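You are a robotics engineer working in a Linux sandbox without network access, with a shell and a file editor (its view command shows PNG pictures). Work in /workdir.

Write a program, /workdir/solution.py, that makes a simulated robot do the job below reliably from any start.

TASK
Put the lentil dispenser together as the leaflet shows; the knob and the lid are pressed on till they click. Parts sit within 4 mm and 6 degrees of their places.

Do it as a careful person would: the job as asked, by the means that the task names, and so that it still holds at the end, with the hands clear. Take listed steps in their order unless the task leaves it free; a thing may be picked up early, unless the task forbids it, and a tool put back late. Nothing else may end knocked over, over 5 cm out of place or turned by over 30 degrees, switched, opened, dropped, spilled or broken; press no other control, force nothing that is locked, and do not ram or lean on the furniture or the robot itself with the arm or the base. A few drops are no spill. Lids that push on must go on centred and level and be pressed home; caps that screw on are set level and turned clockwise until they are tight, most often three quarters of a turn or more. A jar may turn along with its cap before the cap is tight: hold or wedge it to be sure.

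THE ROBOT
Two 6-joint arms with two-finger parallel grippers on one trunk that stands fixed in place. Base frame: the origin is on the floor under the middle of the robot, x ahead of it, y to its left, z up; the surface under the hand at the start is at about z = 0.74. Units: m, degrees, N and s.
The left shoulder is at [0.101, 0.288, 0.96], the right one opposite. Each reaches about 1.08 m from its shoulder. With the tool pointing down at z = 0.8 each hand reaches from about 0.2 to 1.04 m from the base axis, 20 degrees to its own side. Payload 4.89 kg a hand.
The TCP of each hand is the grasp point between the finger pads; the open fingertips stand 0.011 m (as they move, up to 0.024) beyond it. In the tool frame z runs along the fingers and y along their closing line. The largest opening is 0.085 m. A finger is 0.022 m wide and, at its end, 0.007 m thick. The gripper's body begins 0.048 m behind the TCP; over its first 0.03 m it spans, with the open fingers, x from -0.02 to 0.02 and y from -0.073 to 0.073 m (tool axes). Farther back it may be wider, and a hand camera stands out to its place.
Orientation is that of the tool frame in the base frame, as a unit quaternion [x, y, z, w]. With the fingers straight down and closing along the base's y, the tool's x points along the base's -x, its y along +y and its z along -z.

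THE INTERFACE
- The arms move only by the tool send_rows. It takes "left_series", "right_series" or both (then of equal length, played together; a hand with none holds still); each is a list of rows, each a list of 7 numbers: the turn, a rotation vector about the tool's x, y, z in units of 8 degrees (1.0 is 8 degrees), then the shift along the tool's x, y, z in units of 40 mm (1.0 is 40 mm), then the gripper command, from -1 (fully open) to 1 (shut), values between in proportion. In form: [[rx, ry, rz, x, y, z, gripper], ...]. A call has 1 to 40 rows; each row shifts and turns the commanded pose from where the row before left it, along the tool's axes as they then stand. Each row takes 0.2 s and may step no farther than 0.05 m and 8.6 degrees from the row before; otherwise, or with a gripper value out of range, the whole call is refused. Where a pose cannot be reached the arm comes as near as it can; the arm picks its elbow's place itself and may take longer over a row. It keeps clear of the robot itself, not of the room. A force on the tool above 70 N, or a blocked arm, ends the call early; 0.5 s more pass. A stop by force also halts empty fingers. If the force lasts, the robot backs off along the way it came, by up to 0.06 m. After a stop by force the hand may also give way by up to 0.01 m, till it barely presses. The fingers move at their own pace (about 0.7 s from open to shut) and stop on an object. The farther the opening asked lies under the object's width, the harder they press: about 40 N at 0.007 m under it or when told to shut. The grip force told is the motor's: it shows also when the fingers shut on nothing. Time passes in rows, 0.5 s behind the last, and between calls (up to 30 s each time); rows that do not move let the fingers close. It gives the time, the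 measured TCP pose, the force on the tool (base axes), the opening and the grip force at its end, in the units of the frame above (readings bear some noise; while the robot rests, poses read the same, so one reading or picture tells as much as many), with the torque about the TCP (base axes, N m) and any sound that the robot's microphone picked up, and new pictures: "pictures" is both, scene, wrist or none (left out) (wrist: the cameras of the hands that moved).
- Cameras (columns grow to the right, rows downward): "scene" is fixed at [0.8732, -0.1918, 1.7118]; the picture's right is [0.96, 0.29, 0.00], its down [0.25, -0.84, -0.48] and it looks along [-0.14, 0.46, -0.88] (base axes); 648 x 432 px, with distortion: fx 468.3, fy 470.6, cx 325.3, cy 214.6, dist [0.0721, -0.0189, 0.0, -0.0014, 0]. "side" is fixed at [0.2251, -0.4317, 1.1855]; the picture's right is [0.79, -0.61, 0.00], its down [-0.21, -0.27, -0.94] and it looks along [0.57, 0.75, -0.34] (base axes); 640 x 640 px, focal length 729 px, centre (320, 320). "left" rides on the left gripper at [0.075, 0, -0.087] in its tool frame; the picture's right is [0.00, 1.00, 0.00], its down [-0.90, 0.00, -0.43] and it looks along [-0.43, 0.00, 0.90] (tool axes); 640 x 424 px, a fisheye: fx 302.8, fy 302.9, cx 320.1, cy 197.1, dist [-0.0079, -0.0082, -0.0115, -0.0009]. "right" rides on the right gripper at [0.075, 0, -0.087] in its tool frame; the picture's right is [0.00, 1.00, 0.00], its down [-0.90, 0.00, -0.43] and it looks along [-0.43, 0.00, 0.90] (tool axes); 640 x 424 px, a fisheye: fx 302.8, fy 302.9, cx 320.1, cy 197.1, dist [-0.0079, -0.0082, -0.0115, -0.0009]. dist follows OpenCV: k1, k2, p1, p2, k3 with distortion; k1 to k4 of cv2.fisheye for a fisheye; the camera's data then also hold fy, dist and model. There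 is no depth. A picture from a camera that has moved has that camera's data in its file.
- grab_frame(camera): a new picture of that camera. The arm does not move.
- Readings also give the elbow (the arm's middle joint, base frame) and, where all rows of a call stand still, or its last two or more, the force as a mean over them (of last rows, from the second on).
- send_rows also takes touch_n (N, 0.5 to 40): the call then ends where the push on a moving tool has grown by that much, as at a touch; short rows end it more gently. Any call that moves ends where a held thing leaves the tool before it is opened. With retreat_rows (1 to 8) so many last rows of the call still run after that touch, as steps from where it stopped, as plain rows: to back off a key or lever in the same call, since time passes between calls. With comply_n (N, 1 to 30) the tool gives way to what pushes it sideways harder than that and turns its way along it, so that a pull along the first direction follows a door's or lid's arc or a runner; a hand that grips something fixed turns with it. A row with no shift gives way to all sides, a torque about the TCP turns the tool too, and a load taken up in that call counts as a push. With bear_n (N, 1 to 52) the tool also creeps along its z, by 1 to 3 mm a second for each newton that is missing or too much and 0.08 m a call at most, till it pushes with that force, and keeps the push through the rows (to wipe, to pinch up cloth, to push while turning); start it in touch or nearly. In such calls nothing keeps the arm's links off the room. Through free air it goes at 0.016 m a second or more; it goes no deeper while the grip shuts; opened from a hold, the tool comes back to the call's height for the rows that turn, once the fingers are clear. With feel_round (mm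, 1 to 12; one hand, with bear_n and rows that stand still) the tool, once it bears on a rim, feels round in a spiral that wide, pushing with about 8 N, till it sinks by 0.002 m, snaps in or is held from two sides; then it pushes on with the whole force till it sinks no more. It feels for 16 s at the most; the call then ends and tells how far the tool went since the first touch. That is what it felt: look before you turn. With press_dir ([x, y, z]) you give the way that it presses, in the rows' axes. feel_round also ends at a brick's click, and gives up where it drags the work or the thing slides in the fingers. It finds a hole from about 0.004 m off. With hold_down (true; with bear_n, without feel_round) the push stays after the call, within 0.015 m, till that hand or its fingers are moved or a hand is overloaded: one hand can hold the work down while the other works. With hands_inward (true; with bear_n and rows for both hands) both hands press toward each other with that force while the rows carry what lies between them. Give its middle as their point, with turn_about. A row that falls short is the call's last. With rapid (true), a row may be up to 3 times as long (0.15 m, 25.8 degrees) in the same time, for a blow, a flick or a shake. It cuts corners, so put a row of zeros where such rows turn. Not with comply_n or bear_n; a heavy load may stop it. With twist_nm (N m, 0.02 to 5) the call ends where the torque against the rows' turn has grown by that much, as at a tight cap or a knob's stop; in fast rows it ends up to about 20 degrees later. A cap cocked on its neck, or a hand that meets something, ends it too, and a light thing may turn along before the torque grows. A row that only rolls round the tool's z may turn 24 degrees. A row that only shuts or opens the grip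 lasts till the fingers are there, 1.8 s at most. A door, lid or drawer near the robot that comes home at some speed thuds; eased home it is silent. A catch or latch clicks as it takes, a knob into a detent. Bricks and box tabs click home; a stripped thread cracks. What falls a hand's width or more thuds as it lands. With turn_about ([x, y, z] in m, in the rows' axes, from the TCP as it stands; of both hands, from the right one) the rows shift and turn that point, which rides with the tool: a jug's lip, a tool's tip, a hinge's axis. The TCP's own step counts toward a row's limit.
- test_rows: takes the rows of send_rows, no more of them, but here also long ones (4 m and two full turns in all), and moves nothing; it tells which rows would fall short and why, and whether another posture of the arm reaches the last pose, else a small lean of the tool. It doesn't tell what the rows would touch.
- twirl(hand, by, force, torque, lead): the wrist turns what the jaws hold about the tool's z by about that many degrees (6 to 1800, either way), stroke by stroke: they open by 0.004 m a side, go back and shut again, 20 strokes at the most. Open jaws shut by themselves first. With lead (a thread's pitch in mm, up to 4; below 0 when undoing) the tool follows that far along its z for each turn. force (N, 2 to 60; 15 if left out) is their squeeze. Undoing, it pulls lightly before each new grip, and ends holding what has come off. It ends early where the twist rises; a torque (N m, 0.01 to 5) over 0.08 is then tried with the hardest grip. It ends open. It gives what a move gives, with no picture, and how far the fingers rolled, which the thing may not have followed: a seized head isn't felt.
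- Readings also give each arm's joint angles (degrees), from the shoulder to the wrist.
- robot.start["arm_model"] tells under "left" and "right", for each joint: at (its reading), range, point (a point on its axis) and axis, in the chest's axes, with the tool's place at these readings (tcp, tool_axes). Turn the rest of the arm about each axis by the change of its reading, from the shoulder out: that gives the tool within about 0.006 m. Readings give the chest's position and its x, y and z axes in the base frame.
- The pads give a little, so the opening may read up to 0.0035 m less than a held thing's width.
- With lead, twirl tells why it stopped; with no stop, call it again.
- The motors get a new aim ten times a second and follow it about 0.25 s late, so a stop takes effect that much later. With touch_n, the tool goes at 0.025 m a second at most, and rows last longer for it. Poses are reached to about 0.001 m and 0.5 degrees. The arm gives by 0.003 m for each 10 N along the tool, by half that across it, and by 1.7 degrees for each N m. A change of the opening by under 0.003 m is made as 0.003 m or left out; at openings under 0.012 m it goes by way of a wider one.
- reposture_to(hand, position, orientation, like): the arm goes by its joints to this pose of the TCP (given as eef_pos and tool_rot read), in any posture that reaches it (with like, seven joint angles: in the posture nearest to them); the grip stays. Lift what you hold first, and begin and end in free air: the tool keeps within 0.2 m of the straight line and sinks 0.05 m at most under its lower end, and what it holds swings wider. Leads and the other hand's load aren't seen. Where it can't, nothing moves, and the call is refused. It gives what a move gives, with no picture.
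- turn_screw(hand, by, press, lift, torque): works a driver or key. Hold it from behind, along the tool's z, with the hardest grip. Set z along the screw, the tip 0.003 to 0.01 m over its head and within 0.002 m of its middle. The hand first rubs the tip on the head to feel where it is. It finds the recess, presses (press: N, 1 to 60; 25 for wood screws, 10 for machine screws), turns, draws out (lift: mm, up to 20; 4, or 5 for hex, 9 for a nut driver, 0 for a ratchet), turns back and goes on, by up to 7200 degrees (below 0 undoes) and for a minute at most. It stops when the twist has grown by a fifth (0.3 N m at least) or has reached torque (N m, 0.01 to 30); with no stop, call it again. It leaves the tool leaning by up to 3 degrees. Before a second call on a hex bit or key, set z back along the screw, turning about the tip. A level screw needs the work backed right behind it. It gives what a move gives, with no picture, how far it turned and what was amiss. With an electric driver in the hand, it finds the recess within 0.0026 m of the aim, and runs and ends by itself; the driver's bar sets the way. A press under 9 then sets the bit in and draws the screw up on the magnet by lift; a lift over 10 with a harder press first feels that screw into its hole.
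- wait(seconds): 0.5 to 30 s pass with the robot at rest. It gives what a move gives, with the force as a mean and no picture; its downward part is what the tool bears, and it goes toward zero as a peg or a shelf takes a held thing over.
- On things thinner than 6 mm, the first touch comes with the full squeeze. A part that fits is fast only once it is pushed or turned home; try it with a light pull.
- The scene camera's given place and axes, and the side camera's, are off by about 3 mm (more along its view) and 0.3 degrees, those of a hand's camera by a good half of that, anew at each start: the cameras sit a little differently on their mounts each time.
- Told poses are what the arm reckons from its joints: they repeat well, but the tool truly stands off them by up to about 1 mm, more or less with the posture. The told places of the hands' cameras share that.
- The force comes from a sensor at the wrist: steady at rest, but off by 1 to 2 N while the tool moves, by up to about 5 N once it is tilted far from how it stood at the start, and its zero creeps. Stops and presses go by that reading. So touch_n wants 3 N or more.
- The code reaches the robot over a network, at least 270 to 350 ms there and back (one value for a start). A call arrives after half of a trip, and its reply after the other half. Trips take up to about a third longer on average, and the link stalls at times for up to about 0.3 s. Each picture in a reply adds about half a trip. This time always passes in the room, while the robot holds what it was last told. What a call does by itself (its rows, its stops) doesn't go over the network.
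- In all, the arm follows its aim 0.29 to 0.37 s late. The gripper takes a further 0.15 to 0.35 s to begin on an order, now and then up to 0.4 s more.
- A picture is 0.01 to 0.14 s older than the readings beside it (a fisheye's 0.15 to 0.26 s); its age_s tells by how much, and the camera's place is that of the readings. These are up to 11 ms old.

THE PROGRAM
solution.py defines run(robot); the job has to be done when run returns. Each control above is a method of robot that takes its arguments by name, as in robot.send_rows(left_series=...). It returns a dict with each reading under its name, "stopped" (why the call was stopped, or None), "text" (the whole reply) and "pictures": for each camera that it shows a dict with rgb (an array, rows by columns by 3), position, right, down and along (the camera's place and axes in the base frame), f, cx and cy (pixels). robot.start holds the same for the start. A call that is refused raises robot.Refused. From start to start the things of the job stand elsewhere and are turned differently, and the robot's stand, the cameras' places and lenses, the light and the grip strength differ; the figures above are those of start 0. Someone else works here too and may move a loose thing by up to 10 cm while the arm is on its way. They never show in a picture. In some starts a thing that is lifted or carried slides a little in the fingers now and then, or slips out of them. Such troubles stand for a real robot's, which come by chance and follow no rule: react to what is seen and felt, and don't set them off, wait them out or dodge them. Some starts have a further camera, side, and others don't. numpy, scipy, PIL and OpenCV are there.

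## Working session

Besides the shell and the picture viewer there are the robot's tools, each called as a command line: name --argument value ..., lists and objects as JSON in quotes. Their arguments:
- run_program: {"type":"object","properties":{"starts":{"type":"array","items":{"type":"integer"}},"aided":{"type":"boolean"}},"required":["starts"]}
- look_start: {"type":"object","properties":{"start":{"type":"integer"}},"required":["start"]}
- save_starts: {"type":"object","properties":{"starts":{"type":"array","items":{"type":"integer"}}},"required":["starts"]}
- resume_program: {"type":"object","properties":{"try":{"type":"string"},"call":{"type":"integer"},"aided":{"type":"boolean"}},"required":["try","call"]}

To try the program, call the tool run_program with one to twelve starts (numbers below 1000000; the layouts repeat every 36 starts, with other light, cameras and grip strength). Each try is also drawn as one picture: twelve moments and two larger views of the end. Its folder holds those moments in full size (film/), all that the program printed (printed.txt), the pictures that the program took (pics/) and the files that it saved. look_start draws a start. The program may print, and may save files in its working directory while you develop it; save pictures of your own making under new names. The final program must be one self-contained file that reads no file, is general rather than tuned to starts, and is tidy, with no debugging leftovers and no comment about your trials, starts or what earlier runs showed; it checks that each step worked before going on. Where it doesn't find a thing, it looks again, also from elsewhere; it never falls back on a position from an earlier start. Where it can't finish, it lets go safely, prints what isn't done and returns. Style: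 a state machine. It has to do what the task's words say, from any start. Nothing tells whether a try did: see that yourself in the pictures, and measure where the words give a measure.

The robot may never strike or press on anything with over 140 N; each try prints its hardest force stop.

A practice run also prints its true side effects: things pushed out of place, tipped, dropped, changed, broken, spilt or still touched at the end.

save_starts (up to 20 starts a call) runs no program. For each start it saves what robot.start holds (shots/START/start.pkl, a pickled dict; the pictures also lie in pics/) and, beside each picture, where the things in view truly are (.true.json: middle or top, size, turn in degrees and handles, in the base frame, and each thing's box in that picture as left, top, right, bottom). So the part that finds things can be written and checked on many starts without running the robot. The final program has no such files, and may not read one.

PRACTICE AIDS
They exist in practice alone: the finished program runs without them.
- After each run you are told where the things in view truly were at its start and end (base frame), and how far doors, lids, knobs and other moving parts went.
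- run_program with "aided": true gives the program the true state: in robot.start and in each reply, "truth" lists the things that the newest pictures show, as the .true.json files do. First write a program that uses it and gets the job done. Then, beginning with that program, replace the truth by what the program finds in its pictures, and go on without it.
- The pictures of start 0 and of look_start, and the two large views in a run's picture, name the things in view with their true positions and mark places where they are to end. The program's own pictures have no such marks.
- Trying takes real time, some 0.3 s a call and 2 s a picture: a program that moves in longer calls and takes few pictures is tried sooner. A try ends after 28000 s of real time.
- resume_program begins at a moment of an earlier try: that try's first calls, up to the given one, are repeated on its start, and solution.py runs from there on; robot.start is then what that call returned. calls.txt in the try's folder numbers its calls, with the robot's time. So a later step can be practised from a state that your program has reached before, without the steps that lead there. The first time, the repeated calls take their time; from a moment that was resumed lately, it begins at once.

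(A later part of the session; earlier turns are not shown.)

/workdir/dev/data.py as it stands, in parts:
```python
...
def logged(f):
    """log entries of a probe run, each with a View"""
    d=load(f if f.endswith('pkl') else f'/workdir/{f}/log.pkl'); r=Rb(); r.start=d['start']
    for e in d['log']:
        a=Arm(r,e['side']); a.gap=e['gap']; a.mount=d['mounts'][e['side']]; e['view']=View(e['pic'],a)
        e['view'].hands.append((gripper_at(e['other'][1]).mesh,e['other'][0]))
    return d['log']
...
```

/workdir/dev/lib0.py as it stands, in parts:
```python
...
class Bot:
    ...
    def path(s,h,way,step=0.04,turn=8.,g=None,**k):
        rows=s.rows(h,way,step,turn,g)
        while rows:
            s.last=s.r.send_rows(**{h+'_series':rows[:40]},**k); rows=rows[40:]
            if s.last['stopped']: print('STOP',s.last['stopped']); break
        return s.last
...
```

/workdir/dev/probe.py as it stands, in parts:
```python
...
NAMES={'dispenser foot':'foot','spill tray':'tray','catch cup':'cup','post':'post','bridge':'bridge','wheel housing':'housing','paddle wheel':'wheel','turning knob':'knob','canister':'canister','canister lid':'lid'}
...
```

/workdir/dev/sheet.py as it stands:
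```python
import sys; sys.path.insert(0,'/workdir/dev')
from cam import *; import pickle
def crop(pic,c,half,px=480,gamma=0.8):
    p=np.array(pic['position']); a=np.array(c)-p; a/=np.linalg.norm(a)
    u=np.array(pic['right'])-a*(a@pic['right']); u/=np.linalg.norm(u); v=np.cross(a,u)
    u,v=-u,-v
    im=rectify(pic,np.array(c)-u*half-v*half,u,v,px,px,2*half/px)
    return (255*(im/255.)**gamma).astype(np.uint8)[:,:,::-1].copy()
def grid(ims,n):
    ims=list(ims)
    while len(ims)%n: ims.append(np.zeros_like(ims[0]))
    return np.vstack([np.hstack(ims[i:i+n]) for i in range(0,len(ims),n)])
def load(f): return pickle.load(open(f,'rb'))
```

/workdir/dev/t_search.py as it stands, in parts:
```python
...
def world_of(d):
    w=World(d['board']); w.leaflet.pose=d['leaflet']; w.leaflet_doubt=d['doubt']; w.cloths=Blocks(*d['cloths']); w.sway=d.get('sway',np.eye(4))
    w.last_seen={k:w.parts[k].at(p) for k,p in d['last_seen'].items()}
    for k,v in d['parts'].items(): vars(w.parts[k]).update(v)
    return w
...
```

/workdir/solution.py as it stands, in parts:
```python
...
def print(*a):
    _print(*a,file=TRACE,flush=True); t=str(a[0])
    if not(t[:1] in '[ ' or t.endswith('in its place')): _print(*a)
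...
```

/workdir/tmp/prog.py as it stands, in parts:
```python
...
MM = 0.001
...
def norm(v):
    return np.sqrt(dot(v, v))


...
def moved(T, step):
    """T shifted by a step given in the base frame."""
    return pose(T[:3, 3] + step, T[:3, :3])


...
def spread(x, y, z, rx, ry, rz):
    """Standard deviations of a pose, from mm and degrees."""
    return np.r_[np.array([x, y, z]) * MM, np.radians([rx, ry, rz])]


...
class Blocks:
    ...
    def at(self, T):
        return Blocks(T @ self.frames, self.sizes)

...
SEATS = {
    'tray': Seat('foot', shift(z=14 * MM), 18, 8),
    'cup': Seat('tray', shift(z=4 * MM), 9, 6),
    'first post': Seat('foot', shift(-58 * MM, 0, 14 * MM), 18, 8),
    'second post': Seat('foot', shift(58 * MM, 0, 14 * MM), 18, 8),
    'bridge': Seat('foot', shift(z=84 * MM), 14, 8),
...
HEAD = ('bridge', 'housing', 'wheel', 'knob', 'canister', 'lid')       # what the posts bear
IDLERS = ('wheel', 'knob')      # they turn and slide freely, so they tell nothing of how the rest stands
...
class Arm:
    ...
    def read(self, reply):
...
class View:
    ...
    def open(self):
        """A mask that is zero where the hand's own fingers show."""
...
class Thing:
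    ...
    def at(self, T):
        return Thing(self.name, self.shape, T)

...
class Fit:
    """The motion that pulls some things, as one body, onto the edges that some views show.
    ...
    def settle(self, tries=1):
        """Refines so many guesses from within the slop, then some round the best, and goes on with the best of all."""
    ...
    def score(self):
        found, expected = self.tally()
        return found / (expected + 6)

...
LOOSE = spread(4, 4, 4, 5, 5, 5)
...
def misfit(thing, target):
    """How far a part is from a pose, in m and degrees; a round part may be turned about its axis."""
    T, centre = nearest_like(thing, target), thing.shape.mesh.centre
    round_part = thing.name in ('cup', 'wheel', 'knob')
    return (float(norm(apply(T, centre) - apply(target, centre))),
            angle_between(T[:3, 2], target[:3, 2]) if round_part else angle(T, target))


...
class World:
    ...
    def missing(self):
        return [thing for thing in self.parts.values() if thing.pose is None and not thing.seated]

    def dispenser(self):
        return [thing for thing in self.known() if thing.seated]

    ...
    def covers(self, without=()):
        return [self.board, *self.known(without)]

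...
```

run_program --starts '[139,140,141,142,143,144,145,146,147,148]' --aided true

```text
start 139: the program ran to its end; ended at 646 s after 282 calls; force stops 0; side effects: none; picture: runs/037_start139/film.png
truly, at the start (base frame, m): dispenser foot middle [0.72, 0.377, 0.772], turned -154.0 degrees; spill tray middle [0.839, 0.53, 0.762], turned -90.0 degrees; catch cup middle [0.851, 0.712, 0.777], turned 54.0 degrees; post middle [0.699, 0.505, 0.798], turned -90.0 degrees; post middle [0.699, 0.565, 0.798], turned -90.0 degrees; bridge middle [0.695, 0.72, 0.766], turned 177.0 degrees; wheel housing middle [0.823, 0.222, 0.787], turned 134.0 degrees; paddle wheel middle [0.713, 0.235, 0.775], turned -90.0 degrees; canister middle [0.877, 0.055, 0.794], turned 67.0 degrees; turning knob middle [0.704, 0.124, 0.766], turned -165.0 degrees; canister lid middle [0.701, 0.012, 0.769], turned 66.0 degrees; checked napkin middle [0.82, -0.142, 0.761], its own corners [[0.827, -0.097, 0.741], [0.717, -0.12, 0.742], [0.845, -0.15, 0.78], [0.909, -0.196, 0.741]], 27% lying open
truly, at the end (base frame, m): dispenser foot middle [0.72, 0.376, 0.772], turned -4.0 degrees; spill tray middle [0.72, 0.377, 0.776], turned 176.0 degrees; catch cup middle [0.721, 0.377, 0.795], turned 25.0 degrees; post middle [0.662, 0.381, 0.812], turned -92.0 degrees; post middle [0.699, 0.565, 0.798], turned -90.0 degrees; bridge middle [0.695, 0.72, 0.766], turned 177.0 degrees; wheel housing middle [0.823, 0.222, 0.787], turned 134.0 degrees; paddle wheel middle [0.713, 0.235, 0.775], turned -90.0 degrees; canister middle [0.877, 0.055, 0.794], turned 67.0 degrees; turning knob middle [0.704, 0.124, 0.766], turned -165.0 degrees; canister lid middle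 [0.701, 0.012, 0.769], turned 66.0 degrees; door lever middle [0.489, 1.022, 1.021], turned to -0.0 degrees (shut 0.0, open 40.0)
truly, parts that move: door lever turns from 0 (shut) to 40 (open) degrees: -0 at the start, -0 to -0 on the way, -0 at the end
drops ['first post', 'wheel']
carry: the part left the fingers
DROP first post from [662. 381. 816.]
carry: the part left the fingers
choose: no way is seen to bring the first post to its place
choose: no way is seen to bring the first post to its place
choose: no way is seen to bring the first post to its place
choose: no way is seen to bring the first post to its place
choose: the first post is not found
Not done: the first post, the second post, the bridge, the housing, the wheel, the knob, the canister, the lid.
real s 756 rows/pics [471.  92.] cpu 93 setbacks {'cup': 1, 'first post': 1, 'search': 5}

start 140: the program ran to its end; ended at 714 s after 299 calls; force stops 0; side effects: none; picture: runs/037_start140/film.png
truly, at the start (base frame, m): dispenser foot middle [0.834, 0.324, 0.772], turned 144.0 degrees; spill tray middle [0.839, 0.48, 0.762], turned -90.0 degrees; catch cup middle [0.766, 0.645, 0.777], turned -74.0 degrees; post middle [0.699, 0.455, 0.798], turned -90.0 degrees; post middle [0.699, 0.515, 0.798], turned -90.0 degrees; bridge middle [0.925, 0.659, 0.759], turned -150.0 degrees; wheel housing middle [0.652, 0.354, 0.787], turned 137.0 degrees; paddle wheel middle [0.713, 0.185, 0.775], turned -90.0 degrees; canister middle [0.831, -0.003, 0.794], turned 41.0 degrees; turning knob middle [0.749, 0.087, 0.766], turned -63.0 degrees; canister lid middle [0.674, -0.003, 0.769], turned 157.0 degrees; checked napkin middle [0.82, -0.192, 0.761], its own corners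 [[0.827, -0.147, 0.741], [0.717, -0.17, 0.742], [0.845, -0.2, 0.78], [0.909, -0.246, 0.741]], 27% lying open
truly, at the end (base frame, m): dispenser foot middle [0.834, 0.324, 0.772], turned 144.0 degrees; spill tray middle [0.835, 0.324, 0.776], turned 144.0 degrees; catch cup middle [0.836, 0.325, 0.795], turned -98.0 degrees; post middle [0.787, 0.357, 0.812], turned -126.0 degrees; post middle [0.937, 0.327, 0.745], turned -179.0 degrees; bridge middle [0.925, 0.659, 0.759], turned -150.0 degrees; wheel housing middle [0.652, 0.354, 0.787], turned 137.0 degrees; paddle wheel middle [0.713, 0.185, 0.775], turned -90.0 degrees; canister middle [0.831, -0.003, 0.794], turned 41.0 degrees; turning knob middle [0.749, 0.087, 0.766], turned -63.0 degrees; canister lid middle [0.674, -0.003, 0.769], turned 157.0 degrees; door lever middle [0.489, 0.972, 1.021], turned to -0.0 degrees (shut 0.0, open 40.0); checked napkin middle [0.82, -0.192, 0.761], its own corners [[0.827, -0.147, 0.741], [0.717, -0.17, 0.742], [0.845, -0.2, 0.78], [0.909, -0.246, 0.741]], 27% lying open
truly, parts that move: door lever turns from 0 (shut) to 40 (open) degrees: -0 at the start, -0 to -0 on the way, -0 at the end
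drops ['second post', 'canister']
carry: the part left the fingers
DROP second post from [863. 313. 847.]
carry: the part left the fingers
choose: no way is seen to bring the second post to its place
choose: no way is seen to bring the second post to its place
choose: no way is seen to bring the second post to its place
choose: no way is seen to bring the second post to its place
choose: no way is seen to bring the second post to its place
choose: no way is seen to bring the second post to its place
choose: the second post is not found
Not done: the second post, the bridge, the housing, the wheel, the knob, the canister, the lid.
real s 834 rows/pics [513. 103.] cpu 120 setbacks {'tray': 1, 'second post': 1, 'search': 7}

start 141: the program ran to its end; ended at 983 s after 452 calls; force stops 0; side effects: none; picture: runs/037_start141/film.png
truly, at the start (base frame, m): dispenser foot middle [0.742, 0.347, 0.772], turned -167.0 degrees; spill tray middle [0.839, 0.48, 0.762], turned -90.0 degrees; catch cup middle [0.673, 0.659, 0.777], turned 3.0 degrees; post middle [0.699, 0.455, 0.798], turned -90.0 degrees; post middle [0.699, 0.515, 0.798], turned -90.0 degrees; bridge middle [0.829, 0.649, 0.766], turned -161.0 degrees; wheel housing middle [0.863, 0.127, 0.787], turned 153.0 degrees; paddle wheel middle [0.713, 0.185, 0.775], turned -90.0 degrees; canister middle [0.697, -0.058, 0.794], turned -100.0 degrees; turning knob middle [0.839, -0.011, 0.766], turned -175.0 degrees; canister lid middle [0.705, 0.078, 0.769], turned 111.0 degrees; dispenser board middle [0.774, 0.32, 0.758], turned -90.0 degrees; checked napkin middle [0.82, -0.192, 0.761], its own corners [[0.827, -0.147, 0.741], [0.717, -0.17, 0.742], [0.845, -0.2, 0.78], [0.909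, -0.246, 0.741]], 27% lying open
truly, at the end (base frame, m): dispenser foot middle [0.741, 0.346, 0.772], turned 3.0 degrees; spill tray middle [0.741, 0.346, 0.776], turned -177.0 degrees; catch cup middle [0.742, 0.347, 0.795], turned -25.0 degrees; post middle [0.683, 0.343, 0.812], turned 3.0 degrees; post middle [0.799, 0.349, 0.812], turned -87.0 degrees; bridge middle [0.741, 0.346, 0.85], turned -177.0 degrees; wheel housing middle [0.74, 0.347, 0.879], turned -177.0 degrees; paddle wheel middle [0.741, 0.342, 0.887], turned -177.0 degrees; canister middle [0.74, 0.347, 0.94], turned -177.0 degrees; turning knob middle [0.743, 0.306, 0.887], turned 3.0 degrees; canister lid middle [0.74, 0.347, 0.986], turned 93.0 degrees; door lever middle [0.489, 0.972, 1.021], turned to -0.0 degrees (shut 0.0, open 40.0); checked napkin middle [0.82, -0.192, 0.761], its own corners [[0.827, -0.147, 0.741], [0.717, -0.17, 0.742], [0.845, -0.2, 0.78], [0.909, -0.246, 0.741]], 27% lying open
truly, parts that move: door lever turns from 0 (shut) to 40 (open) degrees: -0 at the start, -0 to -0 on the way, -0 at the end
drops ['first post', 'wheel']
DROP first post from [681. 343. 816.]
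carry: the part left the fingers
DROP wheel from [736. 314. 953.]
carry: the part left the fingers
carry: the part left the fingers
The dispenser is put together.
real s 1354 rows/pics [1047.   96.] cpu 126 setbacks {'first post': 1, 'wheel': 1, 'knob': 1}

start 142: the program ran to its end; ended at 1095 s after 498 calls; force stops 0; side effects: none; picture: runs/037_start142/film.png
truly, at the start (base frame, m): dispenser foot middle [0.815, 0.332, 0.772], turned 0.0 degrees; spill tray middle [0.839, 0.467, 0.762], turned -150.0 degrees; catch cup middle [0.651, 0.661, 0.777], turned -168.0 degrees; post middle [0.699, 0.455, 0.798], turned -90.0 degrees; post middle [0.699, 0.515, 0.798], turned -90.0 degrees; bridge middle [0.807, 0.658, 0.766], turned 59.0 degrees; wheel housing middle [0.894, 0.181, 0.787], turned 79.0 degrees; paddle wheel middle [0.713, 0.185, 0.775], turned -90.0 degrees; canister middle [0.831, 0.011, 0.794], turned -25.0 degrees; turning knob middle [0.703, 0.081, 0.766], turned 152.0 degrees; canister lid middle [0.663, -0.058, 0.769], turned 49.0 degrees; checked napkin middle [0.82, -0.192, 0.761], its own corners [[0.827, -0.146, 0.741], [0.717, -0.17, 0.742], [0.845, -0.199, 0.78], [0.909, -0.246, 0.741]], 27% lying open; dispenser board middle [0.774, 0.32, 0.758], turned -90.0 degrees
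truly, at the end (base frame, m): dispenser foot middle [0.816, 0.332, 0.772], turned -20.0 degrees; spill tray middle [0.815, 0.333, 0.776], turned 160.0 degrees; catch cup middle [0.816, 0.332, 0.795], turned 174.0 degrees; post middle [0.761, 0.351, 0.812], turned -110.0 degrees; post middle [0.87, 0.312, 0.812], turned -110.0 degrees; bridge middle [0.816, 0.332, 0.85], turned -20.0 degrees; wheel housing middle [0.817, 0.333, 0.879], turned -20.0 degrees; paddle wheel middle [0.815, 0.328, 0.887], turned -20.0 degrees; canister middle [0.816, 0.333, 0.94], turned 70.0 degrees; turning knob middle [0.803, 0.294, 0.887], turned -20.0 degrees; canister lid middle [0.816, 0.333, 0.986], turned 71.0 degrees; door lever middle [0.489, 0.972, 1.021], turned to -0.0 degrees (shut 0.0, open 40.0); checked napkin middle [0.82, -0.192, 0.761], its own corners [[0.827, -0.146, 0.741], [0.717, -0.17, 0.742], [0.845, -0.199, 0.78], [0.909, -0.246, 0.741]], 27% lying open
truly, parts that move: door lever turns from 0 (shut) to 40 (open) degrees: -0 at the start, -0 to -0 on the way, -0 at the end
drops ['tray', 'housing']
DROP tray from [823. 371. 816.]
carry: the part left the fingers
grasp: the bridge is not between the fingers
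DROP housing from [850. 263. 877.]
carry: the part left the fingers
carry: the left hand fell short of its aim
The dispenser is put together.
real s 1504 rows/pics [1170.  105.] cpu 145 setbacks {'tray': 1, 'bridge': 1, 'housing': 2}

start 143: the program ran to its end; ended at 585 s after 248 calls; force stops 0; side effects: catch cup on the floor; picture: runs/037_start143/film.png
truly, at the start (base frame, m): dispenser foot middle [0.823, 0.327, 0.772], turned 94.0 degrees; spill tray middle [0.959, 0.388, 0.762], turned -174.0 degrees; catch cup middle [0.768, 0.595, 0.777], turned -27.0 degrees; post middle [0.798, 0.466, 0.798], turned -90.0 degrees; post middle [0.798, 0.526, 0.798], turned -90.0 degrees; bridge middle [0.998, 0.694, 0.752], turned 138.0 degrees; wheel housing middle [0.91, 0.207, 0.787], turned -179.0 degrees; paddle wheel middle [0.813, 0.196, 0.775], turned -90.0 degrees; canister middle [0.765, -0.03, 0.794], turned 109.0 degrees; turning knob middle [0.781, 0.104, 0.766], turned 30.0 degrees; canister lid middle [0.939, -0.031, 0.769], turned 140.0 degrees
truly, at the end (base frame, m): dispenser foot middle [0.822, 0.327, 0.772], turned 114.0 degrees; spill tray middle [0.821, 0.327, 0.776], turned 114.0 degrees; catch cup middle [0.371, -0.877, 0.021], turned -174.0 degrees; post middle [0.798, 0.466, 0.798], turned -90.0 degrees; post middle [0.798, 0.526, 0.798], turned -90.0 degrees; bridge middle [0.998, 0.694, 0.752], turned 138.0 degrees; wheel housing middle [0.91, 0.207, 0.787], turned -179.0 degrees; paddle wheel middle [0.813, 0.196, 0.775], turned -90.0 degrees; canister middle [0.765, -0.03, 0.794], turned 109.0 degrees; turning knob middle [0.781, 0.105, 0.766], turned 30.0 degrees; canister lid middle [0.939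, -0.031, 0.769], turned 140.0 degrees; door lever middle [0.589, 0.972, 1.021], turned to -0.0 degrees (shut 0.0, open 40.0); door middle [0.3, 0.972, 0.999], turned to 0.0 degrees (shut 0.0, open 100.0)
truly, parts that move: door lever turns from 0 (shut) to 40 (open) degrees: -0 at the start, -0 to -0 on the way, -0 at the end; door turns from 0 (shut) to 100 (open) degrees: 0 at the start, 0 to 0 on the way, 0 at the end
drops ['cup', 'bridge']
DROP cup from [811. 381. 877.]
carry: the part left the fingers
approach: the cup lies otherwise than it seemed
grasp: the fingers did not close squarely on the cup
choose: the cup is not found
Not done: the cup, the first post, the second post, the bridge, the housing, the wheel, the knob, the canister, the lid.
real s 679 rows/pics [418.  97.] cpu 72 setbacks {'cup': 4}

start 144: the program ran to its end; ended at 653 s after 279 calls; force stops 0; side effects: none; picture: runs/037_start144/film.png
truly, at the start (base frame, m): dispenser foot middle [0.718, 0.304, 0.772], turned 87.0 degrees; spill tray middle [0.839, 0.48, 0.762], turned -90.0 degrees; catch cup middle [0.939, 0.582, 0.77], turned 113.0 degrees; post middle [0.699, 0.455, 0.798], turned -90.0 degrees; post middle [0.699, 0.515, 0.798], turned -90.0 degrees; bridge middle [0.855, 0.714, 0.759], turned -13.0 degrees; wheel housing middle [0.894, 0.176, 0.787], turned 110.0 degrees; paddle wheel middle [0.713, 0.185, 0.775], turned -90.0 degrees; canister middle [0.898, 0.011, 0.794], turned 58.0 degrees; turning knob middle [0.648, 0.092, 0.766], turned -94.0 degrees; canister lid middle [0.745, -0.038, 0.769], turned 175.0 degrees; checked napkin middle [0.82, -0.192, 0.761], its own corners [[0.827, -0.147, 0.741], [0.717, -0.17, 0.742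], [0.845, -0.2, 0.78], [0.909, -0.246, 0.741]], 27% lying open; dispenser board middle [0.774, 0.32, 0.758], turned -90.0 degrees
truly, at the end (base frame, m): dispenser foot middle [0.718, 0.304, 0.772], turned 87.0 degrees; spill tray middle [0.719, 0.303, 0.776], turned -93.0 degrees; catch cup middle [0.719, 0.302, 0.795], turned 132.0 degrees; post middle [0.699, 0.455, 0.798], turned -90.0 degrees; post middle [0.721, 0.361, 0.812], turned -93.0 degrees; bridge middle [0.855, 0.714, 0.759], turned -13.0 degrees; wheel housing middle [0.894, 0.176, 0.787], turned 110.0 degrees; paddle wheel middle [0.713, 0.185, 0.775], turned -90.0 degrees; canister middle [0.898, 0.011, 0.794], turned 58.0 degrees; turning knob middle [0.648, 0.092, 0.766], turned -94.0 degrees; canister lid middle [0.745, -0.038, 0.769], turned 175.0 degrees; door lever middle [0.489, 0.972, 1.021], turned to -0.0 degrees (shut 0.0, open 40.0); checked napkin middle [0.82, -0.192, 0.761], its own corners [[0.827, -0.147, 0.741], [0.717, -0.17, 0.742], [0.845, -0.2, 0.78], [0.909, -0.246, 0.741]], 27% lying open
truly, parts that move: door lever turns from 0 (shut) to 40 (open) degrees: -0 at the start, -0 to -0 on the way, -0 at the end
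drops ['first post', 'wheel']
DROP first post from [723. 359. 852.]
carry: the part left the fingers
choose: no way is seen to bring the first post to its place
choose: no way is seen to bring the first post to its place
choose: no way is seen to bring the first post to its place
choose: no way is seen to bring the first post to its place
choose: no way is seen to bring the first post to its place
choose: the first post is not found
Not done: the first post, the second post, the bridge, the housing, the wheel, the knob, the canister, the lid.
real s 792 rows/pics [493.  97.] cpu 111 setbacks {'first post': 1, 'search': 6}

start 145: the program ran to its end; ended at 548 s after 223 calls; force stops 0; side effects: none; picture: runs/037_start145/film.png
truly, at the start (base frame, m): dispenser foot middle [0.719, 0.321, 0.772], turned 113.0 degrees; spill tray middle [0.839, 0.48, 0.762], turned -90.0 degrees; catch cup middle [0.679, 0.674, 0.777], turned 118.0 degrees; post middle [0.699, 0.455, 0.798], turned -90.0 degrees; post middle [0.699, 0.515, 0.798], turned -90.0 degrees; bridge middle [0.88, 0.655, 0.766], turned 159.0 degrees; wheel housing middle [0.886, 0.17, 0.787], turned 103.0 degrees; paddle wheel middle [0.713, 0.185, 0.775], turned -90.0 degrees; canister middle [0.838, -0.011, 0.794], turned 91.0 degrees; turning knob middle [0.922, 0.033, 0.766], turned 110.0 degrees; canister lid middle [0.702, -0.038, 0.769], turned 10.0 degrees; door lever middle [0.489, 0.972, 1.021], turned to -0.0 degrees (shut 0.0, open 40.0)
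truly, at the end (base frame, m): dispenser foot middle [0.719, 0.321, 0.772], turned 113.0 degrees; spill tray middle [0.719, 0.321, 0.776], turned 113.0 degrees; catch cup middle [0.719, 0.321, 0.795], turned 97.0 degrees; post middle [0.699, 0.455, 0.798], turned -90.0 degrees; post middle [0.697, 0.374, 0.812], turned -67.0 degrees; bridge middle [0.88, 0.655, 0.766], turned 159.0 degrees; wheel housing middle [0.886, 0.17, 0.787], turned 103.0 degrees; paddle wheel middle [0.713, 0.185, 0.775], turned -90.0 degrees; canister middle [0.838, -0.011, 0.794], turned 91.0 degrees; turning knob middle [0.922, 0.033, 0.766], turned 110.0 degrees; canister lid middle [0.702, -0.038, 0.769], turned 10.0 degrees; door lever middle [0.489, 0.972, 1.021], turned to -0.0 degrees (shut 0.0, open 40.0); checked napkin middle [0.82, -0.192, 0.761], its own corners [[0.827, -0.147, 0.741], [0.717, -0.17, 0.742], [0.845, -0.2, 0.78], [0.909, -0.246, 0.741]], 27% lying open
truly, parts that move: door lever turns from 0 (shut) to 40 (open) degrees: -0 at the start, -0 to -0 on the way, -0 at the end
drops ['first post', 'wheel']
DROP first post from [695. 373. 868.]
carry: the part left the fingers
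choose: no way is seen to bring the first post to its place
choose: no way is seen to bring the first post to its place
choose: no way is seen to bring the first post to its place
approach: the first post is no longer where it was
choose: the first post is not found
Not done: the first post, the second post, the bridge, the housing, the wheel, the knob, the canister, the lid.
real s 652 rows/pics [385.  85.] cpu 91 setbacks {'first post': 3, 'search': 3}

start 146: the program ran to its end; ended at 578 s after 232 calls; force stops 0; side effects: none; picture: runs/037_start146/film.png
truly, at the start (base frame, m): dispenser foot middle [0.824, 0.32, 0.772], turned -90.0 degrees; spill tray middle [0.893, 0.461, 0.762], turned -18.0 degrees; catch cup middle [0.732, 0.679, 0.777], turned 158.0 degrees; post middle [0.749, 0.455, 0.798], turned -90.0 degrees; post middle [0.749, 0.515, 0.798], turned -90.0 degrees; bridge middle [0.932, 0.691, 0.759], turned -175.0 degrees; wheel housing middle [0.882, 0.176, 0.787], turned 61.0 degrees; paddle wheel middle [0.763, 0.185, 0.775], turned -90.0 degrees; canister middle [0.741, 0.018, 0.794], turned -96.0 degrees; turning knob middle [0.916, 0.049, 0.766], turned 175.0 degrees; canister lid middle [0.877, -0.052, 0.769], turned -46.0 degrees; dispenser board middle [0.824, 0.32, 0.758], turned -90.0 degrees; checked napkin middle [0.87, -0.192, 0.761], its own corners [[0.877, -0.146, 0.741], [0.767, -0.17, 0.742], [0.895, -0.199, 0.78], [0.959, -0.246, 0.741]], 27% lying open
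truly, at the end (base frame, m): dispenser foot middle [0.823, 0.318, 0.772], turned -70.0 degrees; spill tray middle [0.823, 0.319, 0.776], turned -70.0 degrees; catch cup middle [0.823, 0.318, 0.795], turned 132.0 degrees; post middle [0.749, 0.455, 0.798], turned -90.0 degrees; post middle [0.749, 0.515, 0.798], turned -90.0 degrees; bridge middle [0.932, 0.691, 0.759], turned -175.0 degrees; wheel housing middle [0.882, 0.176, 0.787], turned 61.0 degrees; paddle wheel middle [0.763, 0.185, 0.775], turned -90.0 degrees; canister middle [0.741, 0.018, 0.794], turned -96.0 degrees; turning knob middle [0.916, 0.049, 0.766], turned 175.0 degrees; canister lid middle [0.877, -0.052, 0.769], turned -46.0 degrees; door lever middle [0.539, 0.972, 1.021], turned to -0.0 degrees (shut 0.0, open 40.0)
truly, parts that move: door lever turns from 0 (shut) to 40 (open) degrees: -0 at the start, -0 to -0 on the way, -0 at the end
drops ['cup', 'bridge']
DROP cup from [823. 318. 876.]
carry: the part left the fingers
choose: no way is seen to bring the cup to its place
choose: no way is seen to bring the cup to its place
choose: the cup is not found
Not done: the cup, the first post, the second post, the bridge, the housing, the wheel, the knob, the canister, the lid.
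real s 678 rows/pics [408.  93.] cpu 103 setbacks {'cup': 1, 'search': 3}

start 147: the program ran to its end; ended at 898 s after 401 calls; force stops 0; side effects: none; picture: runs/037_start147/film.png
truly, at the start (base frame, m): dispenser foot middle [0.746, 0.336, 0.772], turned -80.0 degrees; spill tray middle [0.839, 0.48, 0.762], turned -90.0 degrees; catch cup middle [0.716, 0.663, 0.777], turned -179.0 degrees; post middle [0.699, 0.455, 0.798], turned -90.0 degrees; post middle [0.699, 0.515, 0.798], turned -90.0 degrees; bridge middle [0.838, 0.687, 0.759], turned -46.0 degrees; wheel housing middle [0.826, 0.172, 0.787], turned 68.0 degrees; paddle wheel middle [0.713, 0.185, 0.775], turned -90.0 degrees; canister middle [0.833, -0.055, 0.794], turned -3.0 degrees; turning knob middle [0.677, 0.079, 0.766], turned -119.0 degrees; canister lid middle [0.845, 0.058, 0.769], turned -88.0 degrees; door lever middle [0.489, 0.972, 1.021], turned to -0.0 degrees (shut 0.0, open 40.0); checked napkin middle [0.82, -0.192, 0.761], its own corners [[0.827, -0.147, 0.741], [0.717, -0.17, 0.742], [0.845, -0.2, 0.78], [0.909, -0.246, 0.741]], 27% lying open
truly, at the end (base frame, m): dispenser foot middle [0.746, 0.335, 0.772], turned -80.0 degrees; spill tray middle [0.746, 0.335, 0.776], turned 101.0 degrees; catch cup middle [0.746, 0.334, 0.795], turned 163.0 degrees; post middle [0.736, 0.392, 0.812], turned -80.0 degrees; post middle [0.756, 0.278, 0.812], turned -80.0 degrees; bridge middle [0.746, 0.335, 0.85], turned -80.0 degrees; wheel housing middle [0.747, 0.334, 0.879], turned 100.0 degrees; paddle wheel middle [0.742, 0.334, 0.887], turned -80.0 degrees; canister middle [0.748, 0.334, 0.94], turned -80.0 degrees; turning knob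 middle [0.707, 0.328, 0.887], turned -80.0 degrees; canister lid middle [0.748, 0.334, 0.986], turned -170.0 degrees; door lever middle [0.489, 0.972, 1.021], turned to -0.0 degrees (shut 0.0, open 40.0); checked napkin middle [0.82, -0.192, 0.761], its own corners [[0.827, -0.147, 0.741], [0.717, -0.17, 0.742], [0.845, -0.2, 0.78], [0.909, -0.246, 0.741]], 27% lying open
truly, parts that move: door lever turns from 0 (shut) to 40 (open) degrees: -0 at the start, -0 to -0 on the way, -0 at the end
drops ['cup', 'housing']
DROP cup from [735. 454. 876.]
carry: the part left the fingers
DROP housing from [798. 226. 877.]
carry: the part left the fingers
The dispenser is put together.
real s 1265 rows/pics [959.  88.] cpu 122 setbacks {'cup': 1, 'housing': 1}

start 148: the program ran to its end; ended at 1058 s after 510 calls; force stops 0; side effects: none; picture: runs/037_start148/film.png
truly, at the start (base frame, m): dispenser foot middle [0.781, 0.34, 0.772], turned 5.0 degrees; spill tray middle [0.889, 0.48, 0.762], turned -90.0 degrees; catch cup middle [0.99, 0.584, 0.77], turned 7.0 degrees; post middle [0.749, 0.455, 0.798], turned -90.0 degrees; post middle [0.749, 0.515, 0.798], turned -90.0 degrees; bridge middle [0.819, 0.675, 0.759], turned 88.0 degrees; wheel housing middle [0.861, 0.165, 0.787], turned -15.0 degrees; paddle wheel middle [0.763, 0.185, 0.775], turned -90.0 degrees; canister middle [0.876, -0.013, 0.794], turned -137.0 degrees; turning knob middle [0.764, 0.075, 0.766], turned 74.0 degrees; canister lid middle [0.75, -0.015, 0.769], turned 61.0 degrees; checked napkin middle [0.87, -0.192, 0.761], its own corners [[0.877, -0.147, 0.741], [0.767, -0.17, 0.742], [0.895, -0.2, 0.78], [0.959, -0.246, 0.741]], 27% lying open; dispenser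 board middle [0.824, 0.32, 0.758], turned -90.0 degrees
truly, at the end (base frame, m): dispenser foot middle [0.783, 0.336, 0.772], turned 175.0 degrees; spill tray middle [0.783, 0.335, 0.776], turned 175.0 degrees; catch cup middle [0.784, 0.335, 0.795], turned 17.0 degrees; post middle [0.725, 0.341, 0.812], turned -95.0 degrees; post middle [0.841, 0.331, 0.812], turned -95.0 degrees; bridge middle [0.782, 0.336, 0.85], turned -5.0 degrees; wheel housing middle [0.782, 0.337, 0.879], turned -5.0 degrees; paddle wheel middle [0.782, 0.332, 0.887], turned -5.0 degrees; canister middle [0.781, 0.337, 0.94], turned 175.0 degrees; turning knob middle [0.779, 0.296, 0.887], turned -5.0 degrees; canister lid middle [0.781, 0.337, 0.986], turned 85.0 degrees; door lever middle [0.539, 0.972, 1.021], turned to -0.0 degrees (shut 0.0, open 40.0)
truly, parts that move: door lever turns from 0 (shut) to 40 (open) degrees: -0 at the start, -0 to -0 on the way, -0 at the end
drops ['bridge', 'knob']
DROP bridge from [804. 531. 852.]
carry: the part left the fingers
DROP knob from [778. 256. 878.]
carry: the part left the fingers
the knob stopped 13.6 mm short
The dispenser is put together.
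real s 1500 rows/pics [1201.   99.] cpu 127 setbacks {'bridge': 1, 'knob': 1}
```

```bash
cd /workdir; cp tmp/final_a.py solution.py; grep -A22 "DROP cup" runs/037_start143/trace.txt | cut -c1-170; echo; grep -B6 -A8 "not between" runs/037_start142/trace.txt | cut -c1-170; echo; grep -B5 -A8 "fell short" runs/037_start142/trace.txt | cut -c1-420; grep -l "did not click" runs/*/printed.txt; python3 - <<'E'
import sys; sys.path[:0]=['/workdir/dev']
from data import *
last=None
for e in load('/workdir/runs/037_start143/log.pkl')['log']:
    t=[(t['centre'],t['tilt']) for t in e['truth'] if t['name']=='catch cup']
    if t and t!=last: print(e['n'],e['state'],t); last=t
E
```

```text
DROP cup from [811. 381. 877.]
   call 86 ['heard: thud'] None
   call 87 ['heard: thud, thud'] None
carry: the part left the fingers
[96 t214] inspect 65 55 
[102 t230] search missing [] doubt ['cup'] 0.44
[106 t244] confirm missing [] doubt [] 0.07
[106 t244] choose cup left final=False lean 31/75 open 78 c6.7
approach: the cup lies otherwise than it seemed
[108 t248] approach 32 cup[ 640.5 1119.5  741.4] y-174 t0
[110 t253] choose cup left final=False lean 16/60 open 78 c4.2
[112 t256] approach 55 cup[ 645.2 1119.3  741.8] y-174 t0
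grasp: the fingers did not close squarely on the cup
     left_eef_pos: [1.0213, 0.2426, 0.7879] | left_contact_force: [0.2, -0.1, 0.5] | left_mean force: [0.25, -0.33, 0.41] | left_grip_force: 37.6 | left_joint angles: [2.
[120 t271] grasp 38  gap0.0 w1.8
[130 t290] search missing [] doubt ['cup'] 0.36
[135 t306] confirm missing ['cup'] doubt [] 0.15
[154 t348] search missing [] doubt ['cup'] 0.40 cpu5
[158 t361] confirm missing ['cup'] doubt [] 0.20
[178 t406] search missing ['cup'] doubt [] 0.11 cpu4
[198 t454] search missing [] doubt ['cup'] 0.41 cpu6
[203 t473] confirm missing ['cup'] doubt [] 0.30
[222 t512] search missing ['cup'] doubt [] 0.20 cpu5

[169 t356] aim 62 62 63 55 61 65 66 79 seco[-0.2  0.1 -0.6] y-110 t0 foot[-0.4  0.4  1. ] y-20 t0 slip[ 0.2 -0.1  0.9  0.1 -0.2 -0.2]
     press -1.4:1/1 -1.4:6/0 -1.4:1/1 lat [-0.7  0.1 -1.4]
the second post is in its place
[180 t375] check_seat 81 76 seco[-0.8 -0.1  1.2] y-110 t0 foot[-0.5  0.4  1.3] y-20 t0 tw[-0.2  0.4  0.  -0.4  0.1  0. ]
[180 t375] choose bridge left final=True lean 0/0 open 85 c0.0
[182 t380] approach 75 brid[-0.2 -0.2  0.3] y59 t0
grasp: the bridge is not between the fingers
[188 t390] grasp 9  gap85.2 w1.1
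[198 t410] search missing [] doubt [] 0.65
[198 t410] choose bridge left final=True lean 0/0 open 85 c0.0
[200 t414] approach 75 brid[-0.9  0.1  0.3] y59 t0
[208 t429] grasp 75 brid[-0.9  0.3  0.5] y59 t0 gap63.2 w1.4
[210 t434] aim 63 63 64 26 21 63 63 77 brid[-0.7  0.2  0.4] y-20 t1 foot[-0.4  0.6  0.6] y-20 t0 slip[ 0.1 -0.1 -0.1  0.1  0.8 -0.3]
     press -0.2:1/1 -0.5:4/1 -0.4:7/0 -0.3:1/1 lat [-0.1 -0.3 -0.3]
the bridge is in its place

   call 268 left hand out of reach, approached as far as the arm can: row 18 (row 18: joint 4 at its end (1 is at the shoulder); short by 0.009 m and 1.0 degrees)
   call 269 left hand out of reach, approached as far as the arm can: row 2 (row 2: joint 4 at its end (1 is at the shoulder); short by 0.009 m and 1.0 degrees)
   call 270 left hand out of reach, approached as far as the arm can: row 1 (row 1: joint 4 at its end (1 is at the shoulder); short by 0.012 m and 1.0 degrees)
   call 271 left hand out of reach, approached as far as the arm can: row 1 (row 1: joint 4 at its end (1 is at the shoulder); short by 0.011 m and 1.0 degrees)
   call 272 left hand out of reach, approached as far as the arm can: row 1 (row 1: joint 4 at its end (1 is at the shoulder); short by 0.01 m and 2.0 degrees)
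carry: the left hand fell short of its aim
     left_eef_pos: [0.6589, 0.2615, 0.8234] | left_contact_force: [5.1, 0.3, -2.2] | left_grip_force: 48.3 | left_joint angles: [4.2, 67.8, 0.0, 116.3, 272.7, 94.7, 0.3] | left hand out of reach, approached as far as the arm can: row 1 (row 1: joint 4 at its end (1 is at the shoulder); short by 0.01 m and 2.0 degrees) | right_eef_pos: [0.4995, -0.3003, 1.0494] | right_contact_force: [-0.4, 0.6, -0.1] | right_grip_for
[277 t596] aim 79 79 79 52 48 79 75 hous[-1.1  0.6 -0.2] y-134 t90 brid[-0.4 -0.2  0.7] y-20 t0 slip[-0.9 -0.1  0.3  0.1 -0.1 -0.1]
     press -0.2:1/1 -0.2:4/1 0.1:2/0 lat [1.2 0.2 0.1]
[288 t615] check 78 hous[-0.2  1.4  0.5] y-9 t90
[292 t627] inspect 58 44 45 57 45 54 hous[-0.2  1.4  0.5] y-9 t90 cpu6
[292 t627] choose housing left final=False lean 45/45 open 80 c4.5
[294 t639] approach 52 hous[0.  0.4 0.4] y-9 t90
[304 t658] grasp 74 hous[ 0.1  0.9 -0. ] y-9 t90 gap56.0 w0.8
3 survey [([0.768, 0.595, 0.777], 0)]
94 inspect [([0.371, -0.877, 0.021], 0)]
```

```bash
cd /workdir; cat > tmp/t14.py <<'E'
import sys; sys.path[:0]=['/workdir/dev']
from t_search import *
i=0
for f in sorted(glob.glob('/workdir/runs/03[3-9]*/log.pkl')):
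    if 'inspect' not in open(f.replace('log.pkl','trace.txt')).read(): continue
    i+=1
    if i%2!=int(sys.argv[1]): continue
    S=load(f)['snaps']; L=logged(f); A={}
    for e in L: e['view'].arm=A.setdefault(e['side'],e['view'].arm)
    for a,b in zip(S,S[1:]):
        E=[e for e in L if a['n']<e['n']<=b['n']]
        if a['state']!='inspect' or not E: continue
        W=world_of(b); V=[e['view'] for e in E]; T=E[0]['truth']
        for p in W.missing():
            if p.name=='foot' or not W.parts[SEATS[p.name].carrier].seated: continue
            seat=W.seat(p); t0=time.time()
            fits=[Fit([p.at(moved(seat,Z*k*SEATS[p.name].travel*MM))],LOOSE,V,W.covers()).settle(24) for k in (0,.5,1)]
            tt=[t for t in T if NAMES.get(t['name'])==p.name.split()[-1]]
            d=min([norm(p.at(seat).centre-t['centre']) for t in tt],default=9)
            print(f.split('/')[3],a['n'],p.name,'true off %.0f'%(d*1e3),[round(x.score(),2) for x in fits],[tuple(np.round(np.multiply(misfit(p.at(x.pose),seat),(1e3,1)),1).tolist()) for x in fits],'%.0fs'%(time.time()-t0),flush=True)
E
(python3 tmp/t14.py 0 > tmp/h0.txt & python3 tmp/t14.py 1 > tmp/h1.txt; wait); cat tmp/h0.txt tmp/h1.txt | sed 's/np.float64//g' | sort -k3,4
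```

```text
035_start111 197 bridge true off 112 [(0.27), (0.25), (0.23)] [(4.6, 4.9), (2.2, 2.0), (12.9, 3.0)] 1s
035_start123 217 bridge true off 139 [(0.26), (0.21), (0.19)] [(9.3, 4.1), (1.7, 6.2), (12.9, 4.9)] 1s
035_start59 167 bridge true off 229 [(0.24), (0.2), (0.22)] [(4.9, 2.4), (5.5, 6.0), (17.1, 3.8)] 1s
037_start148 209 bridge true off 217 [(0.26), (0.25), (0.25)] [(6.1, 3.3), (11.6, 2.7), (15.9, 3.8)] 1s
035_start59 346 canister true off 364 [(0.36), (0.36), (0.27)] [(1.6, 0.7), (4.1, 3.2), (11.0, 4.1)] 2s
035_start132 59 cup true off 242 [(0.57), (0.38), (0.35)] [(9.5, 1.8), (8.2, 4.9), (10.0, 6.8)] 1s
037_start139 88 cup true off 169 [(0.3), (0.28), (0.31)] [(7.2, 3.5), (7.0, 4.5), (9.2, 7.1)] 1s
037_start143 92 cup true off 1501 [(0.39), (0.4), (0.41)] [(4.4, 2.0), (7.4, 5.1), (9.4, 5.5)] 1s
037_start146 92 cup true off 1 [(0.8), (0.76), (0.78)] [(5.3, 1.2), (6.5, 1.9), (5.8, 1.1)] 1s
037_start147 72 cup true off 133 [(0.36), (0.34), (0.31)] [(7.4, 2.0), (7.2, 3.9), (8.8, 2.1)] 1s
037_start139 139 first post true off 2 [(0.62), (0.6), (0.53)] [(0.6, 0.8), (9.4, 2.2), (17.4, 0.7)] 0s
037_start141 121 first post true off 74 [(0.28), (0.27), (0.29)] [(2.5, 3.0), (11.5, 2.7), (14.8, 5.8)] 0s
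037_start144 134 first post true off 1 [(0.58), (0.53), (0.52)] [(2.4, 1.1), (6.4, 1.2), (17.0, 1.1)] 0s
037_start145 86 first post true off 2 [(0.56), (0.47), (0.49)] [(0.8, 1.0), (9.1, 0.9), (17.9, 0.6)] 0s
037_start142 241 housing true off 204 [(0.23), (0.24), (0.22)] [(6.1, 7.8), (5.5, 3.1), (14.1, 2.3)] 1s
037_start147 197 housing true off 137 [(0.27), (0.19), (0.25)] [(7.1, 4.8), (5.0, 5.4), (14.5, 11.1)] 1s
033_start123 281 knob true off 355 [(0.08), (0.1), (0.13)] [(7.5, 2.3), (8.1, 0.4), (17.7, 0.1)] 0s
037_start141 324 knob true off 299 [(0.05), (0.09), (0.13)] [(5.5, 0.4), (8.7, 0.6), (14.1, 1.1)] 0s
037_start148 322 knob true off 127 [(0.11), (0.05), (0.13)] [(5.4, 1.0), (8.4, 0.5), (15.7, 1.2)] 0s
033_start126 338 lid true off 260 [(0.3), (0.32), (0.24)] [(5.4, 6.0), (4.6, 8.6), (5.0, 8.1)] 1s
037_start140 152 second post true off 94 [(0.29), (0.29), (0.28)] [(1.1, 0.7), (8.5, 0.5), (16.9, 0.9)] 0s
037_start140 41 tray true off 75 [(0.29), (0.27), (0.2)] [(4.5, 1.5), (6.5, 2.7), (15.7, 1.9)] 1s
037_start142 69 tray true off 41 [(0.31), (0.31), (0.23)] [(4.4, 0.7), (6.2, 0.5), (16.8, 3.2)] 1s
037_start141 263 wheel true off 164 [(0.42), (0.46), (0.37)] [(1.8, 1.5), (22.9, 0.2), (47.6, 0.4)] 1s
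```

```bash
cd /workdir; cat > tmp/t15.py <<'E'
import sys; sys.path[:0]=['/workdir/dev']
from t_search import *
from collections import defaultdict
R=defaultdict(list)
for f in sorted(glob.glob('/workdir/runs/03[3-9]*/log.pkl'))[int(sys.argv[1])::2]:
    S=load(f)['snaps']; L=logged(f); A={}
    for e in L: e['view'].arm=A.setdefault(e['side'],e['view'].arm)
    for a,b in zip(S,S[1:]):
        E=[e for e in L if a['n']<e['n']<=b['n']]
        if a['state'] not in('inspect','check_seat') or not E: continue
        W=world_of(b); V=[e['view'] for e in E]; T=E[0]['truth']
        p=next((p for p in W.parts.values() if not p.seated),None)
        if p is None or p.name in('foot','knob'): continue
        p.pose=None; seat=W.seat(p)
        sc=Fit([p.at(seat)],spread(1.5,1.5,1,1,1,2),V,W.covers()).settle(8).score()
        d=min([norm(p.at(seat).centre-t['centre']) for t in T if NAMES.get(t['name'])==p.name.split()[-1]],default=9)
        R[a['state'],p.name.split()[-1],bool(d<.005)].append(int(sc*100))
for k in sorted(R): print(k,sorted(R[k])[::-1][:12])
E
(python3 tmp/t15.py 0 > tmp/h0.txt & python3 tmp/t15.py 1 > tmp/h1.txt; wait); cat tmp/h0.txt tmp/h1.txt | sort
```

```text
('check_seat', 'bridge', False) [33, 30, 30, 29, 29, 28, 27, 27, 24, 18, 16, 14]
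('check_seat', 'bridge', False) [36, 32, 31, 30, 27, 24, 21, 16, 16, 14, 14, 13]
('check_seat', 'canister', False) [33, 33, 32, 30, 30, 30, 30, 30, 29, 29, 28, 26]
('check_seat', 'canister', False) [38, 36, 32, 30, 30, 29, 29, 29, 28, 28, 27, 27]
('check_seat', 'cup', False) [38, 37, 37, 37, 36, 35, 34, 32, 31, 31, 30, 29]
('check_seat', 'cup', False) [43, 43, 37, 37, 37, 34, 33, 32, 31, 31, 29, 28]
('check_seat', 'housing', False) [19, 19, 18, 17, 17, 17, 16, 16, 16, 16, 14, 14]
('check_seat', 'housing', False) [20, 19, 18, 18, 17, 16, 16, 16, 15, 15, 14, 14]
('check_seat', 'lid', False) [23, 22, 19, 19, 19, 19, 19, 16, 15, 11, 10, 5]
('check_seat', 'lid', False) [25, 24, 23, 22, 21, 20, 20, 19, 18, 16, 11, 9]
('check_seat', 'post', False) [33, 31, 27, 24, 22, 22, 20, 17, 16, 15, 14, 14]
('check_seat', 'post', False) [35, 31, 31, 25, 24, 24, 22, 20, 18, 18, 17, 16]
('check_seat', 'wheel', False) [28, 28, 27, 26, 25, 25, 24, 24, 23, 23, 19, 19]
('check_seat', 'wheel', False) [29, 28, 26, 25, 24, 23, 23, 22, 21, 21, 20, 19]
('inspect', 'bridge', False) [22]
('inspect', 'bridge', False) [24, 21, 19]
('inspect', 'canister', False) [36]
('inspect', 'cup', False) [32, 30, 21, 21]
('inspect', 'cup', True) [61]
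('inspect', 'housing', False) [18]
('inspect', 'housing', False) [21, 19]
('inspect', 'lid', False) [20]
('inspect', 'post', False) [25]
('inspect', 'post', False) [27]
('inspect', 'post', True) [51]
('inspect', 'post', True) [61, 58]
('inspect', 'tray', False) [23, 23]
('inspect', 'wheel', False) [29]
```

```bash
cd /workdir; cat > tmp/t16.py <<'E'
import sys; sys.path[:0]=['/workdir/dev']
from t_search import *
from collections import defaultdict
R=defaultdict(list)
for f in sorted(glob.glob('/workdir/runs/03[1-9]*/log.pkl'))[int(sys.argv[1])::2]:
    S=load(f)['snaps']; L=logged(f); A={}
    for e in L: e['view'].arm=A.setdefault(e['side'],e['view'].arm)
    for a,b in zip(S,S[1:]):
        E=[e for e in L if a['n']<e['n']<=b['n']]
        if a['state'] not in('inspect','check_seat') or not E: continue
        W=world_of(b); V=[e['view'] for e in E]; T=E[0]['truth']
        P=W.dispenser()[1:]
        P=P[-1:] if a['state']=='check_seat' else [p for p in P if p.name not in IDLERS][::-1]
        for p in P:
            seat=W.seat(p)
            sc=Fit([p.at(seat)],spread(1.5,1.5,1,1,1,2),V,W.covers([p])).settle(8).score()
            R[a['state'],p.name.split()[-1]].append(int(sc*100))
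            if p.name in HEAD: break
for k in sorted(R): print(k,len(R[k]),sorted(R[k])[:8])
E
(python3 tmp/t16.py 0 > tmp/h0.txt & python3 tmp/t16.py 1 > tmp/h1.txt; wait); cat tmp/h0.txt tmp/h1.txt | sort
```

```text
('check_seat', 'bridge') 17 [47, 51, 51, 53, 54, 54, 55, 55]
('check_seat', 'bridge') 17 [53, 55, 56, 59, 60, 61, 61, 63]
('check_seat', 'canister') 17 [43, 64, 66, 69, 70, 72, 74, 74]
('check_seat', 'canister') 17 [44, 44, 59, 66, 67, 68, 68, 70]
('check_seat', 'cup') 19 [57, 59, 59, 61, 61, 62, 64, 65]
('check_seat', 'cup') 19 [60, 61, 62, 64, 67, 68, 69, 72]
('check_seat', 'housing') 17 [69, 71, 72, 74, 74, 75, 76, 76]
('check_seat', 'housing') 17 [76, 76, 76, 77, 77, 78, 78, 78]
('check_seat', 'knob') 17 [18, 22, 42, 45, 45, 63, 71, 71]
('check_seat', 'knob') 17 [29, 43, 47, 49, 49, 72, 72, 73]
('check_seat', 'post') 34 [50, 52, 55, 55, 59, 59, 61, 61]
('check_seat', 'post') 35 [52, 53, 56, 57, 58, 58, 60, 60]
('check_seat', 'tray') 20 [61, 62, 69, 72, 76, 77, 79, 80]
('check_seat', 'tray') 20 [69, 71, 72, 72, 72, 74, 75, 76]
('check_seat', 'wheel') 17 [42, 45, 49, 49, 49, 50, 52, 53]
('check_seat', 'wheel') 17 [45, 46, 48, 49, 49, 50, 51, 51]
('inspect', 'bridge') 1 [50]
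('inspect', 'bridge') 2 [53, 55]
('inspect', 'canister') 1 [55]
('inspect', 'cup') 4 [67, 74, 76, 77]
('inspect', 'cup') 5 [69, 70, 72, 79, 84]
('inspect', 'housing') 2 [61, 67]
('inspect', 'housing') 3 [54, 69, 70]
('inspect', 'lid') 21 [50, 53, 53, 54, 54, 54, 54, 54]
('inspect', 'lid') 21 [51, 52, 54, 54, 55, 55, 56, 56]
('inspect', 'post') 2 [53, 57]
('inspect', 'post') 7 [40, 46, 51, 55, 56, 59, 62]
('inspect', 'tray') 6 [52, 55, 58, 62, 63, 64]
('inspect', 'tray') 8 [53, 55, 60, 60, 61, 63, 64, 66]
```

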